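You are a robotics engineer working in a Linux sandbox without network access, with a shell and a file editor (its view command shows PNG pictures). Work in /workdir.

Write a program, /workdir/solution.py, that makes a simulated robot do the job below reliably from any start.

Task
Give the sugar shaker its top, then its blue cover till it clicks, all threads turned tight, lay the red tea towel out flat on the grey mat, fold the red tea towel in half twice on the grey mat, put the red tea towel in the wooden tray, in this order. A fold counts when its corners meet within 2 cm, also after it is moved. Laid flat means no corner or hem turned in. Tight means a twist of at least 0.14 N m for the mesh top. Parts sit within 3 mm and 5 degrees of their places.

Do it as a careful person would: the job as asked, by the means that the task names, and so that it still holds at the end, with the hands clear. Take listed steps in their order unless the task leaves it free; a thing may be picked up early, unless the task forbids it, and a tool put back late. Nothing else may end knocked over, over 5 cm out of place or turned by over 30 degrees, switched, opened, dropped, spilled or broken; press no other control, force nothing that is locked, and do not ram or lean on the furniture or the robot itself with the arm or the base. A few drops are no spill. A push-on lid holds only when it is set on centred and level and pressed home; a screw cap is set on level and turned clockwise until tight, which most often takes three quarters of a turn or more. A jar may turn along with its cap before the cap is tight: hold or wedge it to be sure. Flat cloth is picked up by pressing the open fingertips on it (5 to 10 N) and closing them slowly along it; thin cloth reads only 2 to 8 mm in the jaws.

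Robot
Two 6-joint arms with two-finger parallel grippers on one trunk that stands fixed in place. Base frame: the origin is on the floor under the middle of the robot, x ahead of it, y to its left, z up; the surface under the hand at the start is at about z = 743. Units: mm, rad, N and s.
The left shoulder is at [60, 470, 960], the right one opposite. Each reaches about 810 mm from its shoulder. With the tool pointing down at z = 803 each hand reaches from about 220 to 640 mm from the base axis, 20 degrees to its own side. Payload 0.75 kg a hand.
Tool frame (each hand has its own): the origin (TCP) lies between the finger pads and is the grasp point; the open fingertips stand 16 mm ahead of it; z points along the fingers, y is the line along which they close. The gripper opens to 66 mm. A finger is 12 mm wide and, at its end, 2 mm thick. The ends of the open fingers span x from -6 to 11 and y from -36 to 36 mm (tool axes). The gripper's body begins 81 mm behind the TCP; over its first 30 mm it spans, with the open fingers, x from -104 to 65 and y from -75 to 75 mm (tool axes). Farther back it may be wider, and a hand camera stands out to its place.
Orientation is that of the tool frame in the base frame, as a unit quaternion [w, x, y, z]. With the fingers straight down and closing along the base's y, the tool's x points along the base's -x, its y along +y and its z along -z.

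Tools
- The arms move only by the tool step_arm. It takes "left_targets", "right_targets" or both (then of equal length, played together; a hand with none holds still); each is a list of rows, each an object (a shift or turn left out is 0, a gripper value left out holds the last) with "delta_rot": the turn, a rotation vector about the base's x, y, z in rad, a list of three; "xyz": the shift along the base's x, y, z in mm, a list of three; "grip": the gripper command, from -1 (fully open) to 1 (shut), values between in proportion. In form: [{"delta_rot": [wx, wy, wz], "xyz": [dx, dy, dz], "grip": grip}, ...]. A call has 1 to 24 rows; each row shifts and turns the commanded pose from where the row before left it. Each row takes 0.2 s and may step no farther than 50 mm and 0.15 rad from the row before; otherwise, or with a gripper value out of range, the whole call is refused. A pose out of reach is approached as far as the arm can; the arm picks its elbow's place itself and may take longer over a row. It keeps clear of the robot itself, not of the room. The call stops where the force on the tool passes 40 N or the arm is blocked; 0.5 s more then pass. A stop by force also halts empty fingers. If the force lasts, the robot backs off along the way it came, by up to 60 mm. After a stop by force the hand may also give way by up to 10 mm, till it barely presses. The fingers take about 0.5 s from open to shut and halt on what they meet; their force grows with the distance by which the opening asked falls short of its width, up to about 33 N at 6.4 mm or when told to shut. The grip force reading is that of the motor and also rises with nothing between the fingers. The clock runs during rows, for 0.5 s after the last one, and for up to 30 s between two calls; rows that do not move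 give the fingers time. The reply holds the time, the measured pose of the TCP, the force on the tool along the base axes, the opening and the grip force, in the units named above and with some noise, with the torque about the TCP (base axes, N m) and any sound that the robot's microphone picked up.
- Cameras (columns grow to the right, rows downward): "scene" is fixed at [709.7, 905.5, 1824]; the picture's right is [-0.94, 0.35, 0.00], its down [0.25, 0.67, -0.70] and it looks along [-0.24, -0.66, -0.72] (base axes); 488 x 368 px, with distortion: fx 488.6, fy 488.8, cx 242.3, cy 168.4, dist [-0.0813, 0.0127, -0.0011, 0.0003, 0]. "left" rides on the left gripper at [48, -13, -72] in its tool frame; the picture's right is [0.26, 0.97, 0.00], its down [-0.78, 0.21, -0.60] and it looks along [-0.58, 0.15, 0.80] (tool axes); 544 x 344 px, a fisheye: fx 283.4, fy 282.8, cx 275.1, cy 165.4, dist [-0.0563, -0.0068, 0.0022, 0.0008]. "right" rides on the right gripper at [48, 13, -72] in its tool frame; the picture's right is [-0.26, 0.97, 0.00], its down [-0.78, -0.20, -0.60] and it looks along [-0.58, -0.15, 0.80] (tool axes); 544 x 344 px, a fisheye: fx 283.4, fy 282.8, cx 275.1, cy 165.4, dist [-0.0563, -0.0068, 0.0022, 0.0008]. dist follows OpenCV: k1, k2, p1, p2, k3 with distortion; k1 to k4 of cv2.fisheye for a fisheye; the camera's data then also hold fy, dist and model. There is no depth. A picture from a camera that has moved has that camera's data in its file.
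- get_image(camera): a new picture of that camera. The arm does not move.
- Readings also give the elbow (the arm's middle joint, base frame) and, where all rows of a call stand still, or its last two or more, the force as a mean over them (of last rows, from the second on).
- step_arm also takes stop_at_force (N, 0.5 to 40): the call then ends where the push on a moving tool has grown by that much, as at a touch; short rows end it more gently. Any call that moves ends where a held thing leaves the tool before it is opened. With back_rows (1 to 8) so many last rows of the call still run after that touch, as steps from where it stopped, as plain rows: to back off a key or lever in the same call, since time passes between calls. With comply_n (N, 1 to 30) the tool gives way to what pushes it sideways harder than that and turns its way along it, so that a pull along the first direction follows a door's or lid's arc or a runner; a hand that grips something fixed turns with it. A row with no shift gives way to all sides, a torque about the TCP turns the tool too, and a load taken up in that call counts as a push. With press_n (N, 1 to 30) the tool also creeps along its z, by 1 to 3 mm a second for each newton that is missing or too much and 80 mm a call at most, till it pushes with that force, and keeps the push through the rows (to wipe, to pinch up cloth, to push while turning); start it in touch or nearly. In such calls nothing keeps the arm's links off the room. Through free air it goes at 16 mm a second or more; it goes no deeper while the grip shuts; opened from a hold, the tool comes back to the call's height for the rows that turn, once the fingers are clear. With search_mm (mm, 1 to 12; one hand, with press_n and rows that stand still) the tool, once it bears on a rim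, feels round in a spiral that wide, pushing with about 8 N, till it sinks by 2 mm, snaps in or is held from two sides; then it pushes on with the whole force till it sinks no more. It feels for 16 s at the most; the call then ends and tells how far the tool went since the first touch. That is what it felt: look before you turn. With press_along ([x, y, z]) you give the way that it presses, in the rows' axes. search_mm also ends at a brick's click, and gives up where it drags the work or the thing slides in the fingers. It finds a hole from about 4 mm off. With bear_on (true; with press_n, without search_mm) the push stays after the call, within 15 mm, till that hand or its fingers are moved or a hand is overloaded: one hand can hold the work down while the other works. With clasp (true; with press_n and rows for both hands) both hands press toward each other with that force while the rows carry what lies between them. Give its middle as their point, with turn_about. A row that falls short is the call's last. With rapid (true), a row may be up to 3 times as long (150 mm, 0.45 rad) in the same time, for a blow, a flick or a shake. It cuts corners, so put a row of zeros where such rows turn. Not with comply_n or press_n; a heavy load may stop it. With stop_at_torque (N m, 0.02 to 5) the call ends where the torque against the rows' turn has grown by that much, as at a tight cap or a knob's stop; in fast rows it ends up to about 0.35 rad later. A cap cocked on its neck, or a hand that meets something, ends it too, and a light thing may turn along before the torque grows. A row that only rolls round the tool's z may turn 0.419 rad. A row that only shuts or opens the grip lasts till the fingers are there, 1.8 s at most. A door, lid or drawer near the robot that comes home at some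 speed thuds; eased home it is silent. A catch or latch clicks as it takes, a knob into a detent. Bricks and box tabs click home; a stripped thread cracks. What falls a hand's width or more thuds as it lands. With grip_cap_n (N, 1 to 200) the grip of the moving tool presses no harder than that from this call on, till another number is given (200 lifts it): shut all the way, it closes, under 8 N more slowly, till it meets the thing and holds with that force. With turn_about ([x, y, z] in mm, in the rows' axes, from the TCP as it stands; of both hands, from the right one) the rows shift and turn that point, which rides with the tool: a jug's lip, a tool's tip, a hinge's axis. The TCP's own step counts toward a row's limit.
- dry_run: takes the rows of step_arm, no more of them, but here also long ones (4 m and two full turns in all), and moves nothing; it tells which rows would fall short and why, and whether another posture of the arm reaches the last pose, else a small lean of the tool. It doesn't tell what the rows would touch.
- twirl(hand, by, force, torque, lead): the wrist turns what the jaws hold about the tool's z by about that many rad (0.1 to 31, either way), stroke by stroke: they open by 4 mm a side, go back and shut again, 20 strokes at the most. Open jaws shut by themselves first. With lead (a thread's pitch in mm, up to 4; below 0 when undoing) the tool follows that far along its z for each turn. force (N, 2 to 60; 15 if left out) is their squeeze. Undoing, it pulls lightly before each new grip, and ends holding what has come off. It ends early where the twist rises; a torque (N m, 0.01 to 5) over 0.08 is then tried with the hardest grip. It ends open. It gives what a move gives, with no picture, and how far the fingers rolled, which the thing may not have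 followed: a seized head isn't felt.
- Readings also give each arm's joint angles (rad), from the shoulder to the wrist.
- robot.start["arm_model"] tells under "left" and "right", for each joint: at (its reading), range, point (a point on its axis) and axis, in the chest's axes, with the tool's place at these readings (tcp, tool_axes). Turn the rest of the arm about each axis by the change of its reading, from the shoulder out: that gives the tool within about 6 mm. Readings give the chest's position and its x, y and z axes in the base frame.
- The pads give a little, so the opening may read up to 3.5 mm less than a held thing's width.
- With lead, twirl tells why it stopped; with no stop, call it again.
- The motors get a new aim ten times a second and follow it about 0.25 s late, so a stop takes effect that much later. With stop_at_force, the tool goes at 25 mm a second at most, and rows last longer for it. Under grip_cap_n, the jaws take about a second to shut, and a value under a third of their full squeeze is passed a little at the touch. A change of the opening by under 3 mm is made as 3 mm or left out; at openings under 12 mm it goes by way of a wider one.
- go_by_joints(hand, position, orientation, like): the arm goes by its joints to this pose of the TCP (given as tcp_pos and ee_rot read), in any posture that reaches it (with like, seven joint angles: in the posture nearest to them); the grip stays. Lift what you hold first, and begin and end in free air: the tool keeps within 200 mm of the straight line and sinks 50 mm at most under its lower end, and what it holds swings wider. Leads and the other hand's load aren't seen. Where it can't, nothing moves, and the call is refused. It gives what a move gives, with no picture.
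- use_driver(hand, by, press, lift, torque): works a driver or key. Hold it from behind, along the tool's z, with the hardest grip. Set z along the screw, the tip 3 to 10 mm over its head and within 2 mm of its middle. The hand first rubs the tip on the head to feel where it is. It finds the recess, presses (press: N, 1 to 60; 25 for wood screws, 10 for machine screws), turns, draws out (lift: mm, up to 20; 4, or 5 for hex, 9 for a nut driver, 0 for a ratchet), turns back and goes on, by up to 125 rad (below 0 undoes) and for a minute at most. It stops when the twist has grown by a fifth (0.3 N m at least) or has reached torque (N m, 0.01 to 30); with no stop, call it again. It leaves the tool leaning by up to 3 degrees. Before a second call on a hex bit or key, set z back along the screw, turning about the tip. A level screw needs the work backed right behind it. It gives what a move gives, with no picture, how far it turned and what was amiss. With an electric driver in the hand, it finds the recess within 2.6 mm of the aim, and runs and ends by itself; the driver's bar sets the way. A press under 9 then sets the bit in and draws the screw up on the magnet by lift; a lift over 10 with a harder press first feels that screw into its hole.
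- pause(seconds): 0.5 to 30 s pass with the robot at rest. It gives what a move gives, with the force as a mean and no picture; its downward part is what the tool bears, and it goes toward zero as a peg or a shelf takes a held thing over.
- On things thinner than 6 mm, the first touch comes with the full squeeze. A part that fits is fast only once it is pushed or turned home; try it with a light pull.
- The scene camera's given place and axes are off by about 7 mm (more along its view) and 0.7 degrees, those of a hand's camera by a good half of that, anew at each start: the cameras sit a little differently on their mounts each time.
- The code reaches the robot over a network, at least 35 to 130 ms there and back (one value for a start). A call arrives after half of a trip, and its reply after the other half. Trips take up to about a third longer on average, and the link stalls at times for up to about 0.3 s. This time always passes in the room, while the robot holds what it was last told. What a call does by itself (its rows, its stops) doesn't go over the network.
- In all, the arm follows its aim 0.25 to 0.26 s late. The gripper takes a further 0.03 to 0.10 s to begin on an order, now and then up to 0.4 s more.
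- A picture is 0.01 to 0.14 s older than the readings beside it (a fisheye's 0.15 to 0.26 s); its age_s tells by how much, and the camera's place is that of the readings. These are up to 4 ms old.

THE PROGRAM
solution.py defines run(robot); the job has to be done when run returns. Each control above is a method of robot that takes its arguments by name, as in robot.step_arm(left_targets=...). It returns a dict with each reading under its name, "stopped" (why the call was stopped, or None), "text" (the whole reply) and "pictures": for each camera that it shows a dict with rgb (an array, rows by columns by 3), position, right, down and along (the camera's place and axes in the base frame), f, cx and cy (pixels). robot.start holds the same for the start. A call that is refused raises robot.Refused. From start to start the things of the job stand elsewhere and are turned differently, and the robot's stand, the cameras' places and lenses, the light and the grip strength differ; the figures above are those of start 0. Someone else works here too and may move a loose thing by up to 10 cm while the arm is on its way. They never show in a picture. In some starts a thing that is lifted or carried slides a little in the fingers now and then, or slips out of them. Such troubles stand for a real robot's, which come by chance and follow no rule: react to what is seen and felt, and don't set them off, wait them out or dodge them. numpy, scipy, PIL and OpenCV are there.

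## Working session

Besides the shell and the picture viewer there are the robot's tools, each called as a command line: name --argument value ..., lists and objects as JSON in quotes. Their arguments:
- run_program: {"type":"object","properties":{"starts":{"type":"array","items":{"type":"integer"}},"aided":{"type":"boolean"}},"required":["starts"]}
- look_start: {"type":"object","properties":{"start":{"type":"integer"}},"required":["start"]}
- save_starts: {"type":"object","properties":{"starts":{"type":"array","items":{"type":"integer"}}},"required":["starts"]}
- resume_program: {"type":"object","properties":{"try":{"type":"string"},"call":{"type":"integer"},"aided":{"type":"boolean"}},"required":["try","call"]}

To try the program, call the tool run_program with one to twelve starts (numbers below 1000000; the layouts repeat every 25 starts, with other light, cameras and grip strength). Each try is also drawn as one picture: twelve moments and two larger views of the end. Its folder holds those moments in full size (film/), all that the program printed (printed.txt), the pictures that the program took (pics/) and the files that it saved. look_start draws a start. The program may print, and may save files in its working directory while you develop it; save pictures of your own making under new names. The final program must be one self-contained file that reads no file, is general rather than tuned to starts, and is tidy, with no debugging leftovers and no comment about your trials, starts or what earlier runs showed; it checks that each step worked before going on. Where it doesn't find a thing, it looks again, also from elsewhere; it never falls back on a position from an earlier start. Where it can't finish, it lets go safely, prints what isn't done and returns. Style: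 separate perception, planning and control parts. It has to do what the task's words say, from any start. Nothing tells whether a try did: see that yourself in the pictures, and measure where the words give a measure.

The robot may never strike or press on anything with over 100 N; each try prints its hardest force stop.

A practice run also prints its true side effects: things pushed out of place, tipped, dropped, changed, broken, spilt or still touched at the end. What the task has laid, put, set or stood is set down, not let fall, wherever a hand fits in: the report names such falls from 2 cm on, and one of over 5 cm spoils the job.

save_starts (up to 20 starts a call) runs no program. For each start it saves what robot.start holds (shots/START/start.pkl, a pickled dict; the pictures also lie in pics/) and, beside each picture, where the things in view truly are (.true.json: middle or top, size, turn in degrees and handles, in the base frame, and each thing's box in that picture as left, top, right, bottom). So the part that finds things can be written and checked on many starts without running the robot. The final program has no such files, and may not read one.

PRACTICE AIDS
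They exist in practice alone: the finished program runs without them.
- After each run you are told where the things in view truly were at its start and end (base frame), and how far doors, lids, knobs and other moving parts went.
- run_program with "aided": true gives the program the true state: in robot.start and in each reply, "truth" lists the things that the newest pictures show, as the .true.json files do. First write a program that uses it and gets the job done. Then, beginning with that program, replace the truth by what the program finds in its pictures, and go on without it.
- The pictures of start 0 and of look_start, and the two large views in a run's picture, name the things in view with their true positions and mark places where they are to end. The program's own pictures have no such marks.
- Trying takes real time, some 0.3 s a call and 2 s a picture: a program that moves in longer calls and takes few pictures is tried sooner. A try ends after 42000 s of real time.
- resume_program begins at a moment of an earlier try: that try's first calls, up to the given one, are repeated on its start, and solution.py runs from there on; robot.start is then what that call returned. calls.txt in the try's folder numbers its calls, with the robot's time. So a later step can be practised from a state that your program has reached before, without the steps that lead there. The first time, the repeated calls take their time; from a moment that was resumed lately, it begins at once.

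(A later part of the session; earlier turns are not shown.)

```bash
cd /workdir; ls src dev; wc -l src/*; cat src/00_head.py src/10_camera.py src/20_cloth_vision.py
```

```text
dev:
a1.py
a2.py
a2.txt
a3.py
a4.py
a5.py
a6.py
a7.py
a8.py
base.py
build.sh
c1.py
c2.py
calib.pkl
cam.py
clothx.py
cz.py
e1.py
e2.py
f1.py
f2.py
f3.py
f4.py
f5.py
fm.py
fviews.pkl
g.sh
g1.py
g2.py
g3.py
g4.py
g5.py
g6.py
harness.py
hooks.py
k1.py
k2.py
k3.py
k4.py
k5.py
k6.py
k7.py
k8.py
kin.py
last.sh
layouts.py
lib.py
m1.py
m2.py
mont.py
names.py
ov.py
p1.py
p2.py
p3.py
p4.py
p5.py
p6.py
p7.py
pv.py
pv2.py
s1.py
s2.py
s3.py
s4.py
s5.py
sg.sh
sh.py
sh2.py
show.py
src_v1
t1.py
t2.py
t3.py
t4.py
tops.py
variant
x1.py
x2.py
x3.py
x4.py
x5.py
z.py

src:
00_head.py
10_camera.py
20_cloth_vision.py
30_part_vision.py
50_control.py
60_setup.py
65_shaker.py
68_cloth.py
70_spread.py
  156 src/00_head.py
  298 src/10_camera.py
  118 src/20_cloth_vision.py
  135 src/30_part_vision.py
  235 src/50_control.py
  103 src/60_setup.py
  386 src/65_shaker.py
   76 src/68_cloth.py
  219 src/70_spread.py
 1726 total
"""Assemble the sugar shaker, then spread, fold and put away the red tea towel."""
import collections
import copy
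import itertools

import cv2
import numpy as np
from scipy.optimize import least_squares
from scipy.spatial.transform import Rotation

HANDS = ("left", "right")
SIDE = {"left": 1.0, "right": -1.0}
UP = np.array([0.0, 0.0, 1.0])

# Sizes of the things and heights of the surfaces, in mm.
TABLE_Z = 740.0
MAT_Z = 743.0
MAT_SIZE = np.array([350.0, 480.0])
TABLE_AREA = (240.0, 860.0, -720.0, 700.0)
TOWEL_SIZE = np.array([280.0, 410.0])

# The hand, in the tool's frame: the point between the fingertips, one finger from its inner face outward,
# and balls (centre and radius) that enclose the whole.
TIP = np.array([3.0, 0.0, 15.0])
FINGER_HULL = np.array([[-3, -1, 15], [10, -1, 15], [10, 3, 15], [-3, 3, 15], [-10, -1, -60], [22, -1, -55],
                        [24, 14, -25], [28, 26, -45], [30, 29, -70], [-10, -1, -80]], float)
HAND_BALLS = np.array([[0, 25, -5, 28], [0, -25, -5, 28], [0, 35, -45, 38], [0, -35, -45, 38], [0, 45, -95, 48],
                       [0, -45, -95, 48], [-75, 0, -105, 52], [50, 0, -85, 42], [0, 0, -150, 60]], float)


class Failure(Exception):
    """A step could not be finished."""


# ======================================================================================
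# Geometry
# ======================================================================================

def turn(vector):
    return cv2.Rodrigues(np.asarray(vector, float))[0]


def turn_vector(matrix):
    return Rotation.from_matrix(matrix).as_rotvec()


def unit(vector):
    vector = np.asarray(vector, float)
    return vector / np.maximum(np.linalg.norm(vector, axis=-1, keepdims=True), 1e-9)


def length(vector):
    return np.linalg.norm(vector, axis=-1)


def heading(vector):
    return float(np.arctan2(vector[1], vector[0]))


def level_direction(angle):
    return np.array([np.cos(angle), np.sin(angle), 0.0])


def wrap(angle):
    return (angle + np.pi) % (2 * np.pi) - np.pi


def at_height(point, z):
    return np.array([point[0], point[1], z], float)


def frame(position, axes=np.eye(3)):
    pose = np.eye(4)
    pose[:3, :3] = axes
    pose[:3, 3] = position
    return pose


def inverse(pose):
    return frame(-pose[:3, :3].T @ pose[:3, 3], pose[:3, :3].T)


def carry(pose, points):
    return np.asarray(points, float) @ pose[:3, :3].T + pose[:3, 3]


def shifted(pose, shift):
    return frame(pose[:3, 3] + shift, pose[:3, :3])


def blend(start, end, share):
    axes = turn(share * turn_vector(end[:3, :3] @ start[:3, :3].T)) @ start[:3, :3]
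    return frame(start[:3, 3] + share * (end[:3, 3] - start[:3, 3]), axes)


def pose_gap(start, end):
    """Distance and angle between two poses."""
    return length(end[:3, 3] - start[:3, 3]), length(turn_vector(end[:3, :3] @ start[:3, :3].T))


def tool_pose(position, azimuth, lean=0.0, roll=0.0):
    """The fingers point down, lean toward the azimuth and close across it."""
    axes = turn(azimuth * UP) @ turn([0, -lean, 0]) @ np.diag([-1.0, 1.0, -1.0]) @ turn(roll * UP)
    return frame(position, axes)


def tip_pose(tip, axes):
    """The pose with these axes that puts the fingertips at a point."""
    return frame(np.asarray(tip, float) - axes[:3, :3] @ TIP, axes[:3, :3])


def other(hand):
    return HANDS[1 - HANDS.index(hand)]


class Chain:
    """Kinematics of one arm."""

    JOINTS = [0, 1, 3, 4, 5, 6]
    STRAIGHTEST_ELBOW = 0.45

    def __init__(self, model, chest):
        self.home = np.array(model["at"])[self.JOINTS]
        self.points = np.array(model["point"])[self.JOINTS] + chest
        self.axes = unit(np.array(model["axis"])[self.JOINTS])
        self.limits = np.array(model["range"])[self.JOINTS].T
        self.limits[0, 2] = self.STRAIGHTEST_ELBOW
        tool_axes = Rotation.from_matrix(np.array(model["tool_axes"]).T).as_matrix()
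        self.tool = frame(np.array(model["tcp"]) + chest, tool_axes)
        self.shoulder = self.points[1]

    def links(self, joints):
        """The tool's pose and, for each joint, its axis and a point on it."""
        pose, axes, points = np.eye(4), [], []
        for axis, point, angle in zip(self.axes, self.points, joints - self.home):
            axes.append(pose[:3, :3] @ axis)
            points.append(carry(pose, point))
            rotation = turn(axis * angle)
            pose = pose @ frame(point - rotation @ point, rotation)
        return pose @ self.tool, np.array(axes), np.array(points)

    def pose(self, joints):
        return self.links(joints)[0]

    def solve(self, goal, joints):
        """Joint angles near the given ones that reach the goal, and the miss in mm."""
        for _ in range(40):
            pose, axes, points = self.links(joints)
            error = np.r_[goal[:3, 3] - pose[:3, 3], 200 * turn_vector(goal[:3, :3] @ pose[:3, :3].T)]
            if length(error) < 0.05:
                break
            jacobian = np.hstack([np.cross(axes, pose[:3, 3] - points), 200 * axes])
            step = np.linalg.solve(jacobian @ jacobian.T + 25 * np.eye(6), jacobian @ error)
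            joints = np.clip(joints + step * min(1.0, 0.4 / np.abs(step).max()), *self.limits)
        return joints, length(error)


# ======================================================================================
# Perception: cameras and pictures
# ======================================================================================

class Camera:
    """One picture together with the lens and the place it was taken from."""

    def __init__(self, picture):
        self.rgb = np.asarray(picture["rgb"], np.float32)
        axes = np.array([picture["right"], picture["down"], picture["along"]]).T
        self.pose = frame(picture["position"], Rotation.from_matrix(axes).as_matrix())
        self.focal = np.array([picture["f"], picture.get("fy", picture["f"])])
        self.centre = np.array([picture["cx"], picture["cy"]])
        self.dist = np.array(picture.get("dist", np.zeros(5)), float)
        self.fisheye = picture.get("model") == "fisheye"
        self.clear = np.ones(self.rgb.shape[:2], np.float32)

    @property
    def position(self):
        return self.pose[:3, 3]

    def placed(self, pose):
        camera = copy.copy(self)
        camera.pose = pose
        return camera

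    def _fisheye_gain(self, angle):
        square, k = np.minimum(angle * angle, 2.6), self.dist
        return 1 + square * (k[0] + square * (k[1] + square * (k[2] + square * k[3])))

    def _radial_terms(self, xy):
        x, y, k = xy[..., 0], xy[..., 1], self.dist
        square = np.minimum(x * x + y * y, 2.0)
        gain = 1 + square * (k[0] + square * (k[1] + square * k[4]))
        skew = np.stack([2 * k[2] * x * y + k[3] * (square + 2 * x * x),
                         k[2] * (square + 2 * y * y) + 2 * k[3] * x * y], -1)
        return gain[..., None], skew

    def project(self, points):
        local = (np.asarray(points, float) - self.position) @ self.pose[:3, :3]
        if self.fisheye:
            radius = np.hypot(local[..., 0], local[..., 1]) + 1e-9
            angle = np.arctan2(radius, local[..., 2])
            xy = local[..., :2] * (angle * self._fisheye_gain(angle) / radius)[..., None]
        else:
            xy = local[..., :2] / np.maximum(local[..., 2:], 1.0)
            gain, skew = self._radial_terms(xy)
            xy = xy * gain + skew
        return xy * self.focal + self.centre

    def rays(self, pixels):
        bent = (np.asarray(pixels, float) - self.centre) / self.focal
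        if self.fisheye:
            radius = angle = length(bent) + 1e-9
            for _ in range(6):
                angle = radius / self._fisheye_gain(angle)
            local = np.concatenate([bent * (np.sin(angle) / radius)[..., None], np.cos(angle)[..., None]], -1)
        else:
            xy = bent
            for _ in range(6):
                gain, skew = self._radial_terms(xy)
                xy = (bent - skew) / gain
            local = unit(np.concatenate([xy, np.ones_like(xy[..., :1])], -1))
        return local @ self.pose[:3, :3].T

    def on_plane(self, pixels, z):
        rays = self.rays(pixels)
        return self.position + rays * ((z - self.position[2]) / np.minimum(rays[..., 2], -1e-3))[..., None]

    def sees(self, pixels):
        """Whether these pixels lie in the picture and are not hidden by the robot."""
        return sample(self.clear, pixels) > 0.99

    def mask(self, points):
        """Marks what the hull of these points hides."""
        pixels = np.clip(self.project(points), -3000, 3000).astype(np.int32)
        self.clear = cv2.fillPoly(self.clear.copy(), [cv2.convexHull(pixels)], 0.0)

    def mask_fingers(self, tool, opening):
        """Marks the lens's dark rim and the fingers of the tool that carries this camera."""
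        self.clear = cv2.circle(np.zeros_like(self.clear), tuple(self.centre.astype(int).tolist()),
                                int(0.95 * self.focal[0]), 1.0, -1)
        edges = np.vstack([np.linspace(a, b, 5) for a, b in itertools.combinations(FINGER_HULL, 2)])
        for side in (1, -1):
            self.mask(carry(tool, (edges + [0, opening / 2, 0]) * [1, side, 1]))

    def mask_balls(self, centres, radii):
        for centre, radius in zip(centres, radii):
            sight = unit(centre - self.position)
            if sight @ self.pose[:3, 2] > 0.2:
                across = radius * unit(np.cross(sight, [0.01, 0.02, 1.0]))
                self.mask([centre + turn(sight * angle) @ across for angle in np.arange(0, 6.2, 0.52)])


def disc(radius):
    return cv2.getStructuringElement(cv2.MORPH_ELLIPSE, (2 * int(radius) + 1,) * 2)


def sample(image, pixels):
    """Interpolated values of an image at pixels of any array shape; 0 outside of it."""
    pixels = np.asarray(pixels, np.float32)
    flat = np.clip(pixels.reshape(-1, 2), -9, 9999)
    padded = np.vstack([flat, np.zeros((-len(flat) % 512 or (0 if len(flat) else 512), 2), np.float32)])
    values = cv2.remap(image, padded.reshape(-1, 512, 2), None, cv2.INTER_LINEAR)
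    return values.reshape(len(padded), -1)[:len(flat)].reshape(pixels.shape[:-1] + image.shape[2:])


class Grid:
    """A level raster over the table: rows run along x, columns along y."""

    def __init__(self, area, step):
        self.origin, self.step = np.array([area[0], area[2]]), step
        self.xy = np.stack(np.meshgrid(np.arange(area[0], area[1], step), np.arange(area[2], area[3], step),
                                       indexing="ij"), -1)

    def cell(self, points):
        """Column and row of points."""
        return ((np.asarray(points)[..., :2] - self.origin) / self.step)[..., ::-1]

    def place(self, cells):
        return np.asarray(cells, float)[..., ::-1] * self.step + self.origin

    def view(self, camera, z):
        """The picture as seen from above on the plane at height z, and where it is valid."""
        pixels = camera.project(np.dstack([self.xy, np.full(self.xy.shape[:2], z)]))
        return sample(camera.rgb, pixels), camera.sees(pixels)


def table_white(camera):
    """The colour in which this picture shows the bare table."""
    colours, valid = Grid(TABLE_AREA, 8.0).view(camera, TABLE_Z)
    colours = colours[valid]
    if len(colours) < 20:
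        return np.full(3, 200.0)
    level = colours.min(1)
    return np.maximum(np.median(colours[level >= np.percentile(level, 80)], axis=0), 30.0)


def peak_offsets(scores):
    """For each row, the interpolated index of its highest score, and that score."""
    rows = np.arange(len(scores))
    best = np.clip(scores.argmax(1), 1, scores.shape[1] - 2)
    before, peak, after = scores[rows, best - 1], scores[rows, best], scores[rows, best + 1]
    return best + np.clip(0.5 * (before - after) / np.minimum(before - 2 * peak + after, -1e-6), -0.5, 0.5), peak


def picture_normals(camera, points, tangents, outward):
    """Pixels of outline points and the outline's outward normals in the picture."""
    pixels = camera.project(points)
    along = camera.project(points + tangents) - pixels
    normals = unit(np.stack([-along[:, 1], along[:, 0]], 1))
    return pixels, normals * np.sign(np.sum((camera.project(points + outward) - pixels) * normals, 1))[:, None]


# ======================================================================================
# Perception: the mat, and calibration on its edges
# ======================================================================================

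def best_rectangle(grid, inside, outside, size, rim, angles):
    """The rectangle that best covers one score map and is rimmed by another: x, y, angle, score."""
    reach = int((np.hypot(*size) / 2 + rim) / grid.step) + 1
    local = np.mgrid[-reach:reach + 1, -reach:reach + 1].transpose(1, 2, 0) * grid.step
    best = (0.0, 0.0, 0.0, -np.inf)
    for angle in angles:
        beyond = (np.abs(local @ turn(angle * UP)[:2, :2]) - size / 2).max(2)
        score = 0.0
        for values, kernel in ((inside, beyond < 0), (outside, (beyond > 0) & (beyond < rim))):
            score = score + cv2.filter2D(values.astype(np.float32), -1, (kernel / kernel.sum()).astype(np.float32),
                                         borderType=cv2.BORDER_CONSTANT) / 2
        cell = np.unravel_index(score.argmax(), score.shape)
        if score[cell] > best[3]:
            best = (*grid.xy[cell], angle, score[cell])
    return best


def find_mat(cameras):
    """Rough x, y and angle of the mat, or None."""
    grid = Grid(TABLE_AREA, 5.0)
    grey_blue, bright = np.zeros((2,) + grid.xy.shape[:2])
    for camera in cameras:
        colours, valid = grid.view(camera, MAT_Z)
        colours = colours / table_white(camera)
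        level = colours.mean(2)
        grey_blue += valid & (level > 0.22) & (level < 0.72) & (colours[..., 2] > 1.04 * colours[..., 0])
        bright += valid & (level > 0.72) & (colours[..., 2] > 0.85 * colours[..., 0])
    contrast = np.clip(grey_blue - bright, -1, 1)
    *mat, score = best_rectangle(grid, contrast, -contrast, MAT_SIZE, 20.0, np.radians(np.arange(-30, 31, 3)))
    return np.array(mat) if score > 0.4 else None


def mat_frame(mat):
    return frame(at_height(mat, MAT_Z), turn(mat[2] * UP))


def mat_edges(camera, mat, reach):
    """Points on the mat's edge in its own frame, where the picture shows them, and the normals there."""
    points, outward = [], []
    for axis, sign in itertools.product((0, 1), (-1, 1)):
        for place in np.arange(8 - MAT_SIZE[1 - axis] / 2, MAT_SIZE[1 - axis] / 2 - 7, 12.0):
            outward.append(sign * np.eye(3)[axis])
            points.append(outward[-1] * MAT_SIZE[axis] / 2 + place * np.eye(3)[1 - axis])
    points, outward, pose = np.array(points), np.array(outward), mat_frame(mat)
    side_shows = np.sum((carry(inverse(pose), camera.position) - points) * outward, 1) > 0
    points[side_shows, 2] = TABLE_Z - MAT_Z
    outward = outward @ pose[:3, :3].T
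    pixels, normals = picture_normals(camera, carry(pose, points), np.cross(outward, UP), outward)
    steps = np.arange(-reach - 4, reach + 4.1, 0.5)
    probes = pixels[:, None] + normals[:, None] * steps[:, None]
    colours = sample(cv2.GaussianBlur(camera.rgb, (0, 0), 0.7), probes) + 1.0
    grey, blueness, seen = colours.mean(2), colours[..., 2] / colours[..., 0], camera.sees(probes)
    inner, outer = np.s_[:, :-16], np.s_[:, 16:]
    likely = (seen[inner] & seen[outer] & (grey[inner] > 0.25 * grey[outer]) & (grey[outer] > 1.25 * grey[inner])
              & (blueness[inner] > 1.04 * blueness[outer]) & (blueness[outer] > 0.7 * blueness[inner]))
    index, rise = peak_offsets(np.where(likely, grey[:, 9:-7] - grey[:, 7:-9], 0.0))
    found = rise > 6
    pixels = pixels + normals * (0.5 * index - reach)[:, None]
    return points[found], pixels[found], normals[found]


def finger_edges(camera, hand, reach):
    """The same for the outline of the open fingertips; the camera is placed in the tool's frame."""
    points, tangents, outward = [], [], []
    for side, near in ((SIDE[hand], 0.0), (-SIDE[hand], 0.8)):
        for end, along, out in (([-0.5, 32.5, 14], [3, 0, 0], [0, -1, 0]),
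                                ([-2.4, 33 + near, 12], [-0.8, 0, -4], [0, -1, 0]),
                                ([9.5 + near, 33.5, 13], [0.65, 1.35, -3], [1, 0, 0])):
            for count in (0.7, 1.7, 2.7):
                points.append((np.array(end) + count * np.array(along)) * [1, side, 1])
                tangents.append(unit(along) * [1, side, 1])
                outward.append(np.array(out) * [1, side, 1])
    points = np.array(points)
    pixels, normals = picture_normals(camera, points, np.array(tangents), np.array(outward))
    steps = np.arange(-reach - 1, reach + 1.1, 0.5)
    grey = sample(cv2.GaussianBlur(camera.rgb.mean(2), (0, 0), 0.7), pixels[:, None] + normals[:, None] * steps[:, None])
    index, rise = peak_offsets((grey[:, 4:] - grey[:, :-4]) * (grey[:, :-4] < 1.2 * grey.min() + 40))
    found = rise > 10
    return points[found], (pixels + normals * (0.5 * index - reach)[:, None])[found], normals[found]


class Calibration:
    """Offsets of the joint readings, errors of the camera mounts, and the place of the mat."""

    JOINT_SPREAD = np.array([0.02, 0.02, 0.02, 0.04, 0.03, 0.06])
    HAND_SPREAD = np.array([4.0, 4.0, 4.0, 0.006, 0.006, 0.006])
    SCENE_SPREAD = np.array([8.0, 8.0, 12.0, 0.012, 0.012, 0.012])
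    MAT_SPREAD = np.array([30.0, 30.0, 0.1])

    def __init__(self, chains, seats):
        self.chains, self.seats = chains, seats
        self.offsets = {hand: np.zeros(6) for hand in HANDS}
        self.mounts = {name: np.zeros(6) for name in HANDS + ("scene",)}
        self.mat = None

    def correction(self, hand, joints):
        """Takes poses that the readings give at these joint angles to the true ones."""
        chain = self.chains[hand]
        return chain.pose(joints + self.offsets[hand]) @ inverse(chain.pose(joints))

    def mount(self, name):
        return frame(self.mounts[name][:3], turn(self.mounts[name][3:]))

    def seat(self, hand):
        """The true pose of a hand's camera in its tool frame."""
        return self.seats[hand] @ self.mount(hand)

    def corrected(self, name, camera, joints):
        pose = camera.pose @ self.mount(name)
        return camera.placed(pose if name == "scene" else self.correction(name, joints) @ pose)

    def fit(self, shots):
        """Adjusts everything to (name, camera, joints) shots; gives each one's count of agreeing mat points."""
        blocks = [self.offsets[hand] for hand in HANDS] + list(self.mounts.values()) + [self.mat]
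        spread = np.concatenate([self.JOINT_SPREAD] * 2 + [self.HAND_SPREAD] * 2 + [self.SCENE_SPREAD, self.MAT_SPREAD])
        expected = np.r_[np.zeros(30), self.mat]
        scaled = (np.concatenate(blocks) - expected) / spread
        by_hand = [(name, camera) for name, camera, _ in shots if name in HANDS]

        def misses(values):
            for block, part in zip(blocks, np.split(expected + values * spread, np.arange(6, 31, 6))):
                block[:] = part
            to_mat = inverse(mat_frame(self.mat))
            cameras = [self.corrected(*shot) for shot in shots]
            cameras = [camera.placed(to_mat @ camera.pose) for camera in cameras]
            cameras += [camera.placed(self.seat(hand)) for hand, camera in by_hand]
            return [np.sum((camera.project(points) - pixels) * normals, 1)
                    for camera, (points, pixels, normals) in zip(cameras, edges)]

        for reach in (30, 14, 8, 4, 3):
            edges = [mat_edges(self.corrected(*shot), self.mat, reach) for shot in shots]
            if reach < 30:
                edges += [finger_edges(camera.placed(self.seat(hand)), hand, reach) for hand, camera in by_hand]
            scale = max(reach / 8, 0.4)
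            scaled = least_squares(lambda values: np.r_[np.concatenate(misses(values)) / scale, values], scaled,
                                   loss="soft_l1" if reach > 5 else "cauchy", max_nfev=6).x
            agreeing = [int(np.sum(np.abs(miss) < 1.0)) for miss in misses(scaled)]
        return agreeing[:len(shots)]


# ======================================================================================
# Perception: the towel
# ======================================================================================

def redness(camera):
    """How far each pixel's hue lies toward the towel's red; about 0 for the table, the mat and the wood."""
    red, green, blue = np.log(cv2.GaussianBlur(camera.rgb, (0, 0), 0.7) + 10.0).transpose(2, 0, 1)
    hue = red + blue - 2 * green
    plain = (np.abs(hue) < 0.09) & (green > np.log(80.0))
    hue = hue - (np.median(hue[plain]) if plain.any() else 0.0)
    return np.where((red > green + 0.05) & (red > np.log(45.0)), hue, 0.0).astype(np.float32)


Corner = collections.namedtuple("Corner", "tip inward bluntness")


class ClothMap:
    """The towel's footprint and the way its stripes run; nearer cameras count far more."""

    STEP = 1.5

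    def __init__(self, cameras, z=MAT_Z + 2):
        self.grid = Grid(TABLE_AREA, self.STEP)
        points = np.dstack([self.grid.xy, np.full(self.grid.xy.shape[:2], z)])
        votes, stripes = np.zeros(points.shape[:2]), np.zeros(points.shape)
        for camera in cameras:
            pixels, nearness = camera.project(points), (200 / length(points - camera.position)) ** 6
            valid, hue = camera.sees(pixels), sample(redness(camera), pixels)
            red = cv2.morphologyEx((hue > 0.1).astype(np.uint8), cv2.MORPH_OPEN, disc(1)) & valid
            cloth = cv2.morphologyEx(red, cv2.MORPH_CLOSE, disc(7))
            votes += cv2.erode(valid.astype(np.uint8), disc(3)) * nearness * (2.0 * cloth - 1)
            slope = np.gradient(cv2.GaussianBlur(hue, (0, 0), 1.3))
            angle, weight = 4 * np.arctan2(slope[1], slope[0]), np.hypot(*slope) ** 2 * cv2.erode(cloth & valid, disc(4))
            stripes += np.dstack([np.cos(angle), np.sin(angle), np.ones_like(angle)]) * (weight * nearness)[..., None]
        stripes = cv2.GaussianBlur(stripes, (0, 0), 6.5)
        self.stripes = (stripes[..., :2] / (stripes[..., 2:] + 1e-15)).astype(np.float32)
        contours = cv2.findContours((votes > 0).astype(np.uint8), cv2.RETR_EXTERNAL, cv2.CHAIN_APPROX_NONE)[0]
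        contour = max(contours, key=cv2.contourArea, default=np.zeros((0, 1, 2), np.int32))
        self.mask = np.zeros(votes.shape, np.uint8)
        if len(contour):
            cv2.drawContours(self.mask, [contour], 0, 1, -1)
        beside_bare = cv2.dilate((votes < 0).astype(np.uint8), disc(2))[contour[:, 0, 1], contour[:, 0, 0]] > 0
        self.outline = self.grid.place(contour[beside_bare, 0])
        self.area = self.mask.sum() * self.STEP ** 2
        self.depths = cv2.distanceTransform(self.mask, cv2.DIST_L2, 5) * self.STEP

    @property
    def centre(self):
        return self.grid.xy[self.mask > 0].mean(0)

    def depth(self, points):
        """How far inside the footprint these points lie."""
        return sample(self.depths, self.grid.cell(points))

    def squareness(self, points, direction):
        """1 where the stripes run along and across the direction, -1 where they run diagonally to it."""
        angle = 4 * heading(direction)
        return sample(self.stripes, self.grid.cell(points)) @ [np.cos(angle), np.sin(angle)]

    def corner(self, near, inward, within=70.0):
        """The outline's tip near a point, the direction that halves it, and its gap to where its hems would meet."""
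        close = self.outline[length(self.outline - near[:2]) < within]
        if len(close) < 20:
            raise Failure("a corner of the towel is not where it was expected")
        inward, bluntness = unit(inward[:2]), np.inf
        for _ in range(3):
            reach = close @ inward
            tip = close[reach < reach.min() + 2].mean(0)
            offsets = self.outline - tip
            ring, side = np.abs(length(offsets) - 50) < 25, offsets @ [-inward[1], inward[0]]
            hems = [offsets[ring & (sign * side > 0)].astype(np.float32) for sign in (1, -1)]
            if min(map(len, hems)) < 10:
                break
            lines = np.array([cv2.fitLine(hem, cv2.DIST_HUBER, 0, 0.01, 0.01).reshape(2, 2) for hem in hems])
            along = lines[:, 0] * np.sign(np.sum(lines[:, 0] * lines[:, 1], 1))[:, None]
            normals = along[:, ::-1] * [1, -1]
            meeting = np.linalg.lstsq(normals, np.sum(normals * lines[:, 1], 1), rcond=None)[0]
            inward, bluntness = unit(along.sum(0) + 0.01 * inward), length(offsets - meeting).min()
        return Corner(tip, inward, bluntness)


def lowest_tip(camera, grip):
    """A guess at the lowest point of the towel that hangs from the grip and its width just above, or None."""
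    step, across = 1.5, unit(np.cross(grip - camera.position, UP))
    drop, side = np.meshgrid(np.arange(0.0, grip[2] - MAT_Z, step), np.arange(-180.0, 180.0, step), indexing="ij")
    points = grip + side[..., None] * across - drop[..., None] * UP
    pixels = camera.project(points)
    valid = camera.sees(pixels)
    red = cv2.morphologyEx((valid & (sample(redness(camera), pixels) > 0.1)).astype(np.uint8), cv2.MORPH_OPEN, disc(1))
    count, labels, stats, _ = cv2.connectedComponentsWithStats(cv2.morphologyEx(red, cv2.MORPH_CLOSE, disc(6)))
    if count < 2 or stats[1:, cv2.CC_STAT_AREA].max() < 300:
        return None
    towel = labels == 1 + stats[1:, cv2.CC_STAT_AREA].argmax()
    rows, columns = np.nonzero(towel)
    row, column = rows.max(), int(np.median(columns[rows >= rows.max() - 1]))
    if row + 5 > len(valid) or not valid[row:row + 5, max(column - 4, 0):column + 5].all():
        return None
    _, parts = cv2.connectedComponents(towel[max(row - 17, 0):row + 1].astype(np.uint8))
    own = parts[-1][towel[row]][0]
    return points[row, column], step * np.sum(parts[0] == own)


def meeting_point(eyes, guesses):
    """The point nearest to the lines of sight from the eyes through the guesses."""
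    normal, moment = np.zeros((3, 3)), np.zeros(3)
    for eye, guess in zip(eyes, guesses):
        ray = unit(guess - eye)
        weight = (np.eye(3) - 0.999 * np.outer(ray, ray)) / length(guess - eye) ** 2
        normal, moment = normal + weight, moment + weight @ guess
    return np.linalg.solve(normal, moment)


def sheet_heading(headings, widths):
    """The heading of an upright sheet that looks this wide along these headings."""
    candidates = np.radians(np.arange(0.0, 180.0, 3.0))
    shown = np.abs(np.sin(np.array(headings) - candidates[:, None]))
    return candidates[np.argmax(shown @ widths / length(shown))]
```

```bash
cd /workdir; cat src/50_control.py src/60_setup.py
```

```text
# ======================================================================================
# Control
# ======================================================================================

OPEN, SHUT = -1.0, 1.0
FULL_OPENING = 66.0
ROW_TIME = 0.2
PRESS_LEAD = 10.0


def grip_for(opening):
    return float(np.clip(1 - 2 * opening / FULL_OPENING, OPEN, SHUT))


def read_pose(reply, hand):
    w, x, y, z = reply[hand + "_ee_rot"]
    return frame(reply[hand + "_tcp_pos"], Rotation.from_quat([x, y, z, w]).as_matrix())


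class Arm:
    """One arm: its true pose, and commands that make up for its joints' friction and sag."""

    def __init__(self, hand, calibration):
        self.hand, self.calibration, self.chain = hand, calibration, calibration.chains[hand]
        self.lead = np.zeros(6)
        self.joints = None
        self.body_side = 1.0

    def read(self, reply):
        self.joints = np.array(reply[self.hand + "_joint angles"])[Chain.JOINTS]
        self.reading = read_pose(reply, self.hand)
        self.opening = reply[self.hand + "_grip_width"]
        self.force = np.array(reply[self.hand + "_wrist_force"])
        self.moment = np.array(reply[self.hand + "_moment"])

    @property
    def pose(self):
        return self.calibration.correction(self.hand, self.joints) @ self.reading

    @property
    def position(self):
        return self.pose[:3, 3]

    @property
    def tip(self):
        return carry(self.pose, TIP)

    def balls(self):
        """Centres and radii of balls that together enclose the arm."""
        joints = self.chain.links(self.joints + self.calibration.offsets[self.hand])[2]
        links = np.vstack([np.linspace(joints[1], joints[2], 7), np.linspace(joints[2], joints[4], 7)])
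        return (np.vstack([links, carry(self.pose, HAND_BALLS[:, :3])]),
                np.r_[np.full(7, 65.0), np.full(7, 50.0), HAND_BALLS[:, 3]])

    def bearing(self, point):
        """The direction from this arm's shoulder to a point."""
        return heading(np.asarray(point)[:2] - self.chain.shoulder[:2])

    def distance(self, point):
        return length(np.asarray(point)[:2] - self.chain.shoulder[:2])

    def joints_for(self, goal):
        """Joint angles for a pose in the usual posture, and the miss in mm."""
        waist = self.chain.home[0] + self.chain.axes[0, 2] * wrap(self.bearing(goal[:3, 3])
                                                                  - self.bearing(self.chain.points[4]))
        return self.chain.solve(goal, np.array([waist, 0.4, 1.5, 0.0, 1.1, 0.0]))

    def reaches(self, goal):
        joints, miss = self.joints_for(goal)
        return miss < 0.5 and joints[1] < 1.14 and joints[2] > 0.6 and abs(joints[5]) < 2.9

    def leaned(self, tip, axes):
        """The pose with the fingertips at a point, leaned outward from these axes as far as the reach asks."""
        hinge = np.cross(level_direction(self.bearing(tip)), UP)
        for lean in np.arange(0.0, 1.7, 0.05):
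            pose = tip_pose(tip, turn(hinge * lean) @ axes[:3, :3])
            if self.reaches(pose):
                return pose
        raise Failure(f"a place is out of the {self.hand} arm's reach")

    def friction_and_sag(self, joints):
        radius = self.distance(self.chain.links(joints)[2][4])
        return (np.array([0.0025, 0.008 + 2.3e-5 * radius, 0.007, 0.0015, 0.003, 0.002]),
                np.array([0.0, 0.004 - 3.7e-5 * radius, -0.005, 0.0, 0.0, 0.0]))

    def rebase(self, push):
        """Notes that the robot has set its commanded pose this far beyond the measured one."""
        command = self.chain.solve(shifted(self.chain.pose(self.joints), push), self.joints)[0]
        self.lead = command - self.joints - self.friction_and_sag(self.joints)[1]

    def rows(self, poses):
        """The shifts and turns, one for each pose, that take the tool through these true poses."""
        offsets = self.calibration.offsets[self.hand]
        joints, lead = self.joints, self.lead
        aim = self.chain.pose(joints + lead + self.friction_and_sag(joints)[1])
        steps = []
        for pose in poses:
            wanted = self.chain.solve(pose, joints + offsets)[0] - offsets
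            friction, sag = self.friction_and_sag(wanted)
            lead = np.clip(lead + (wanted - joints) * np.maximum(friction / 0.002, 1.0), -friction, friction)
            command = self.chain.pose(wanted + lead + sag)
            steps.append(np.r_[command[:3, 3] - aim[:3, 3], turn_vector(command[:3, :3] @ aim[:3, :3].T)])
            joints, aim = wanted, command
        self.plan = (self.joints, joints, lead)
        return np.array(steps)

    def review(self):
        """Updates the joints' lead after the planned rows have run."""
        before, wanted, lead = self.plan
        friction = self.friction_and_sag(wanted)[0]
        moved = self.joints - before
        sliding = (np.abs(moved) > 0.004) & (moved * lead > 0)
        self.lead = np.where(sliding, np.sign(lead) * friction,
                             np.clip(lead + wanted - self.joints, -friction, friction))


class Rig:
    """Both arms and the cameras, in true base coordinates."""

    def __init__(self, robot):
        self.robot, start = robot, robot.start
        chest = np.array(start["chest position"])
        chains = {hand: Chain(start["arm_model"][hand], chest) for hand in HANDS}
        seats = {hand: inverse(read_pose(start, hand)) @ Camera(start["pictures"][hand]).pose for hand in HANDS}
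        self.calibration = Calibration(chains, seats)
        self.arms = {hand: Arm(hand, self.calibration) for hand in HANDS}
        self.steady = True
        self.sounds = []
        self.note(start)

    def note(self, reply):
        self.reply = reply
        self.sounds += [line for line in reply.get("text", "").splitlines() if line.startswith("heard")]
        for arm in self.arms.values():
            arm.read(reply)
        return reply

    def pause(self, seconds=0.5):
        self.steady = True
        return self.note(self.robot.pause(seconds=seconds))

    def shot(self, name):
        """An uncorrected picture with the joint angles that go with it."""
        if not self.steady:
            self.pause()
        camera = Camera(self.robot.get_image(camera=name)["pictures"][name])
        if name == "scene":
            return name, camera, None
        camera.mask_fingers(camera.pose @ inverse(self.calibration.seat(name)), self.arms[name].opening)
        return name, camera, self.arms[name].joints

    def look(self, name, hide_arms=True):
        camera = self.calibration.corrected(*self.shot(name))
        for hand in HANDS:
            if hide_arms and hand != name:
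                camera.mask_balls(*self.arms[hand].balls())
        return camera

    def send(self, rows, **options):
        """Plays rows (lists of dicts by hand) in as many calls as needed; ends at a stop."""
        count = len(next(iter(rows.values())))
        self.steady = False
        for first in range(0, count, 24):
            targets = {hand + "_targets": part[first:first + 24] for hand, part in rows.items()}
            reply = self.note(self.robot.step_arm(**targets, **options))
            if reply["stopped"]:
                break
        for arm in (self.arms[hand] for hand in rows):
            if reply["stopped"]:
                arm.rebase(np.zeros(3))
            elif "press_n" in options:
                arm.rebase(PRESS_LEAD * unit(options.get("press_along", arm.reading[:3, 2])))
        return reply

    def move(self, goals, speed=200.0, grip=None, rest=0, **options):
        """Moves hands in straight lines to a pose each, or through equally long lists of poses."""
        routes = {hand: [self.arms[hand].pose] + (goal if isinstance(goal, list) else [goal])
                  for hand, goal in goals.items()}
        poses = {hand: [] for hand in routes}
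        for leg in range(1, len(next(iter(routes.values())))):
            gaps = np.array([pose_gap(route[leg - 1], route[leg]) for route in routes.values()]).max(0)
            count = max(1, int(np.ceil(max(gaps[0] / (speed * ROW_TIME), gaps[1] / min(0.13, speed / 600)) - 0.1)))
            for hand, route in routes.items():
                poses[hand] += [blend(route[leg - 1], route[leg], (k + 1) / count) for k in range(count)]
        steps = {hand: self.arms[hand].rows(part) for hand, part in poses.items()}
        sizes = np.max([np.maximum(length(part[:, :3]) / 49.0, length(part[:, 3:]) / 0.147)
                        for part in steps.values()], axis=0)
        rows = {hand: [] for hand in steps}
        for hand, part in steps.items():
            for step, pieces in zip(part, np.maximum(np.ceil(sizes), 1).astype(int)):
                rows[hand] += [{"xyz": (step[:3] / pieces).tolist(), "delta_rot": (step[3:] / pieces).tolist()}] * pieces
            rows[hand] += [{"xyz": [0.0, 0.0, 0.0]}] * rest
            if grip is not None:
                rows[hand] = [dict(row, grip=grip) for row in rows[hand]]
        reply = self.send(rows, **options)
        for hand in routes:
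            if not reply["stopped"] and "press_n" not in options:
                self.arms[hand].review()
        self.steady = rest >= 2 and not reply["stopped"]
        return reply

    def settle(self, goals, tolerance=1.5, speed=200.0, grip=None):
        """Moves hands to poses and corrects what is left of the way; gives the largest miss in mm."""
        for attempt in range(4):
            self.move(goals, speed=speed if attempt == 0 else 50.0, grip=grip, rest=2)
            gaps = {hand: pose_gap(self.arms[hand].pose, goal[-1] if isinstance(goal, list) else goal)
                    for hand, goal in goals.items()}
            misses = {hand: max(gap[0], 100 * gap[1]) for hand, gap in gaps.items()}
            goals = {hand: goal[-1] if isinstance(goal, list) else goal
                     for hand, goal in goals.items() if misses[hand] > tolerance}
            if not goals:
                break
        return max(misses.values())

    def roll(self, hand, angle, step=0.4, **options):
        """Turns a tool about its own axis; positive is clockwise as the hand sees it."""
        count = max(1, int(np.ceil(abs(angle) / step)))
        row = {"delta_rot": (self.arms[hand].reading[:3, 2] * angle / count).tolist()}
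        return self.send({hand: [row] * count}, **options)

    def untangle(self, hand, pose):
        """Takes an arm in free air to a pose by its joints, which restores the usual posture."""
        arm = self.arms[hand]
        x, y, z, w = Rotation.from_matrix(pose[:3, :3]).as_quat()
        like = np.insert(arm.joints_for(pose)[0], 2, 0.0)
        self.note(self.robot.go_by_joints(hand=hand, position=pose[:3, 3].tolist(), orientation=[w, x, y, z],
                                          like=like.tolist()))
        self.steady = False
        arm.rebase(np.zeros(3))

    def hold_still(self, hands, grips, **options):
        """Rows without a shift, one for each grip value (None keeps the grip)."""
        rows = [{"xyz": [0.0, 0.0, 0.0]} if grip is None else {"grip": grip} for grip in grips]
        return self.send({hand: rows for hand in hands}, **options)

# ======================================================================================
# Planning: getting ready
# ======================================================================================

TRAVEL_Z = 960.0
CAMERA_LEAN = 0.64


def rest_pose(hand):
    return tool_pose([340.0, SIDE[hand] * 600.0, 1020.0], SIDE[hand] * 0.3)


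def viewing_pose(rig, hand, eye, target, azimuth):
    """The tool pose that puts its camera at the eye, aimed at the target, with the fingers toward the azimuth."""
    along = unit(np.asarray(target, float) - eye)
    right = unit(np.cross(level_direction(azimuth), along))
    camera = frame(eye, np.array([right, np.cross(along, right), along]).T)
    return camera @ inverse(rig.calibration.seats[hand])


def facing(hand, tip, lean, inward=np.pi / 2):
    """A pose in which the hand points from its own side toward the other hand's."""
    return tip_pose(tip, tool_pose(np.zeros(3), -SIDE[hand] * inward, lean))


def nearest_hand(rig, point):
    return min(HANDS, key=lambda hand: rig.arms[hand].distance(point))


def overlooking(rig, hand, target, height, swing=0.0, ahead=0.3):
    """A pose for a picture of a place on the table; the camera aims past it by a share of its height."""
    arm = rig.arms[hand]
    azimuth = arm.bearing(target) + swing
    target = at_height(target, MAT_Z)
    for setback in (0.35, 0.6, 0.9, 1.3):
        eye = target + height * (UP - setback * level_direction(azimuth))
        pose = viewing_pose(rig, hand, eye, target + ahead * height * level_direction(azimuth), azimuth)
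        if arm.reaches(pose):
            break
    return pose


def look_down(rig, targets, height, swing=0.0, ahead=0.3):
    """Pictures from above of one place for each hand."""
    rig.move({hand: overlooking(rig, hand, target, height, swing, ahead) for hand, target in targets.items()},
             grip=OPEN, rest=3)
    return [rig.look(hand) for hand in targets]


def rise(rig, hands, z=TRAVEL_Z - 40):
    """Lifts hands to a height, drawing them back where the reach asks, and unwinds their wrists."""
    lifts = {}
    for hand in hands:
        arm = rig.arms[hand]
        lift = shifted(arm.pose, UP * max(z - arm.position[2], 0))
        while arm.chain.solve(lift, arm.joints)[1] > 0.5 and arm.distance(lift[:3, 3]) > 500:
            lift = shifted(lift, -15 * level_direction(arm.bearing(lift[:3, 3])))
        lifts[hand] = lift
    if any(pose_gap(lifts[hand], rig.arms[hand].pose)[0] > 5 for hand in hands):
        rig.move(lifts, speed=200.0)
    for hand in hands:
        if abs(rig.arms[hand].joints[5]) > 1.6 and abs(rig.arms[hand].joints[3]) < 0.8:
            rig.roll(hand, -rig.arms[hand].joints[5])


def retire(rig, hands):
    """Lifts hands and takes them out to their sides, in the usual posture."""
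    hands = [hand for hand in hands if pose_gap(rig.arms[hand].pose, rest_pose(hand))[0] > 25]
    if hands:
        rise(rig, hands)
        rig.move({hand: rest_pose(hand) for hand in hands}, speed=240.0)
    for hand in hands:
        if abs(rig.arms[hand].joints[3]) > 1.5 or pose_gap(rig.arms[hand].pose, rest_pose(hand))[1] > 0.3:
            rig.untangle(hand, rest_pose(hand))


def calibrate(rig):
    """Finds the mat and calibrates the arms and cameras on it."""
    calibration = rig.calibration
    retire(rig, HANDS)
    shots = [rig.shot("scene")]
    calibration.mat = find_mat([shots[0][1]])
    if calibration.mat is None:
        rig.move({hand: tool_pose([330.0, SIDE[hand] * 260.0, 1080.0], -SIDE[hand] * 1.1) for hand in HANDS}, rest=2)
        calibration.mat = find_mat([rig.shot(hand)[1] for hand in HANDS])
    if calibration.mat is None:
        raise Failure("the grey mat was not found")
    centre = at_height(calibration.mat, MAT_Z)
    stations = [(0, 330, 330, 0.0), (-170, 290, 250, 0.5), (-220, 170, 330, 0.0), (-150, 170, 210, -0.5),
                (-70, 210, 320, -0.6), (-40, 240, 200, 0.0), (20, 300, 250, 0.4)]
    for x, y, z, twist in stations:
        goals = {}
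        for hand in HANDS:
            eye = centre + [x, SIDE[hand] * (y + 20), z]
            target = centre + [0.2 * x, 0.2 * SIDE[hand] * y, 0]
            goals[hand] = viewing_pose(rig, hand, eye, target, heading(target - eye) + SIDE[hand] * twist)
        rig.move(goals, speed=240.0, rest=3)
        shots += [rig.shot(hand) for hand in HANDS]
    agreeing = np.array(calibration.fit(shots))
    if min(np.median(agreeing[1::2]), np.median(agreeing[2::2])) < 20:
        raise Failure("the hand cameras could not be calibrated on the mat")
```

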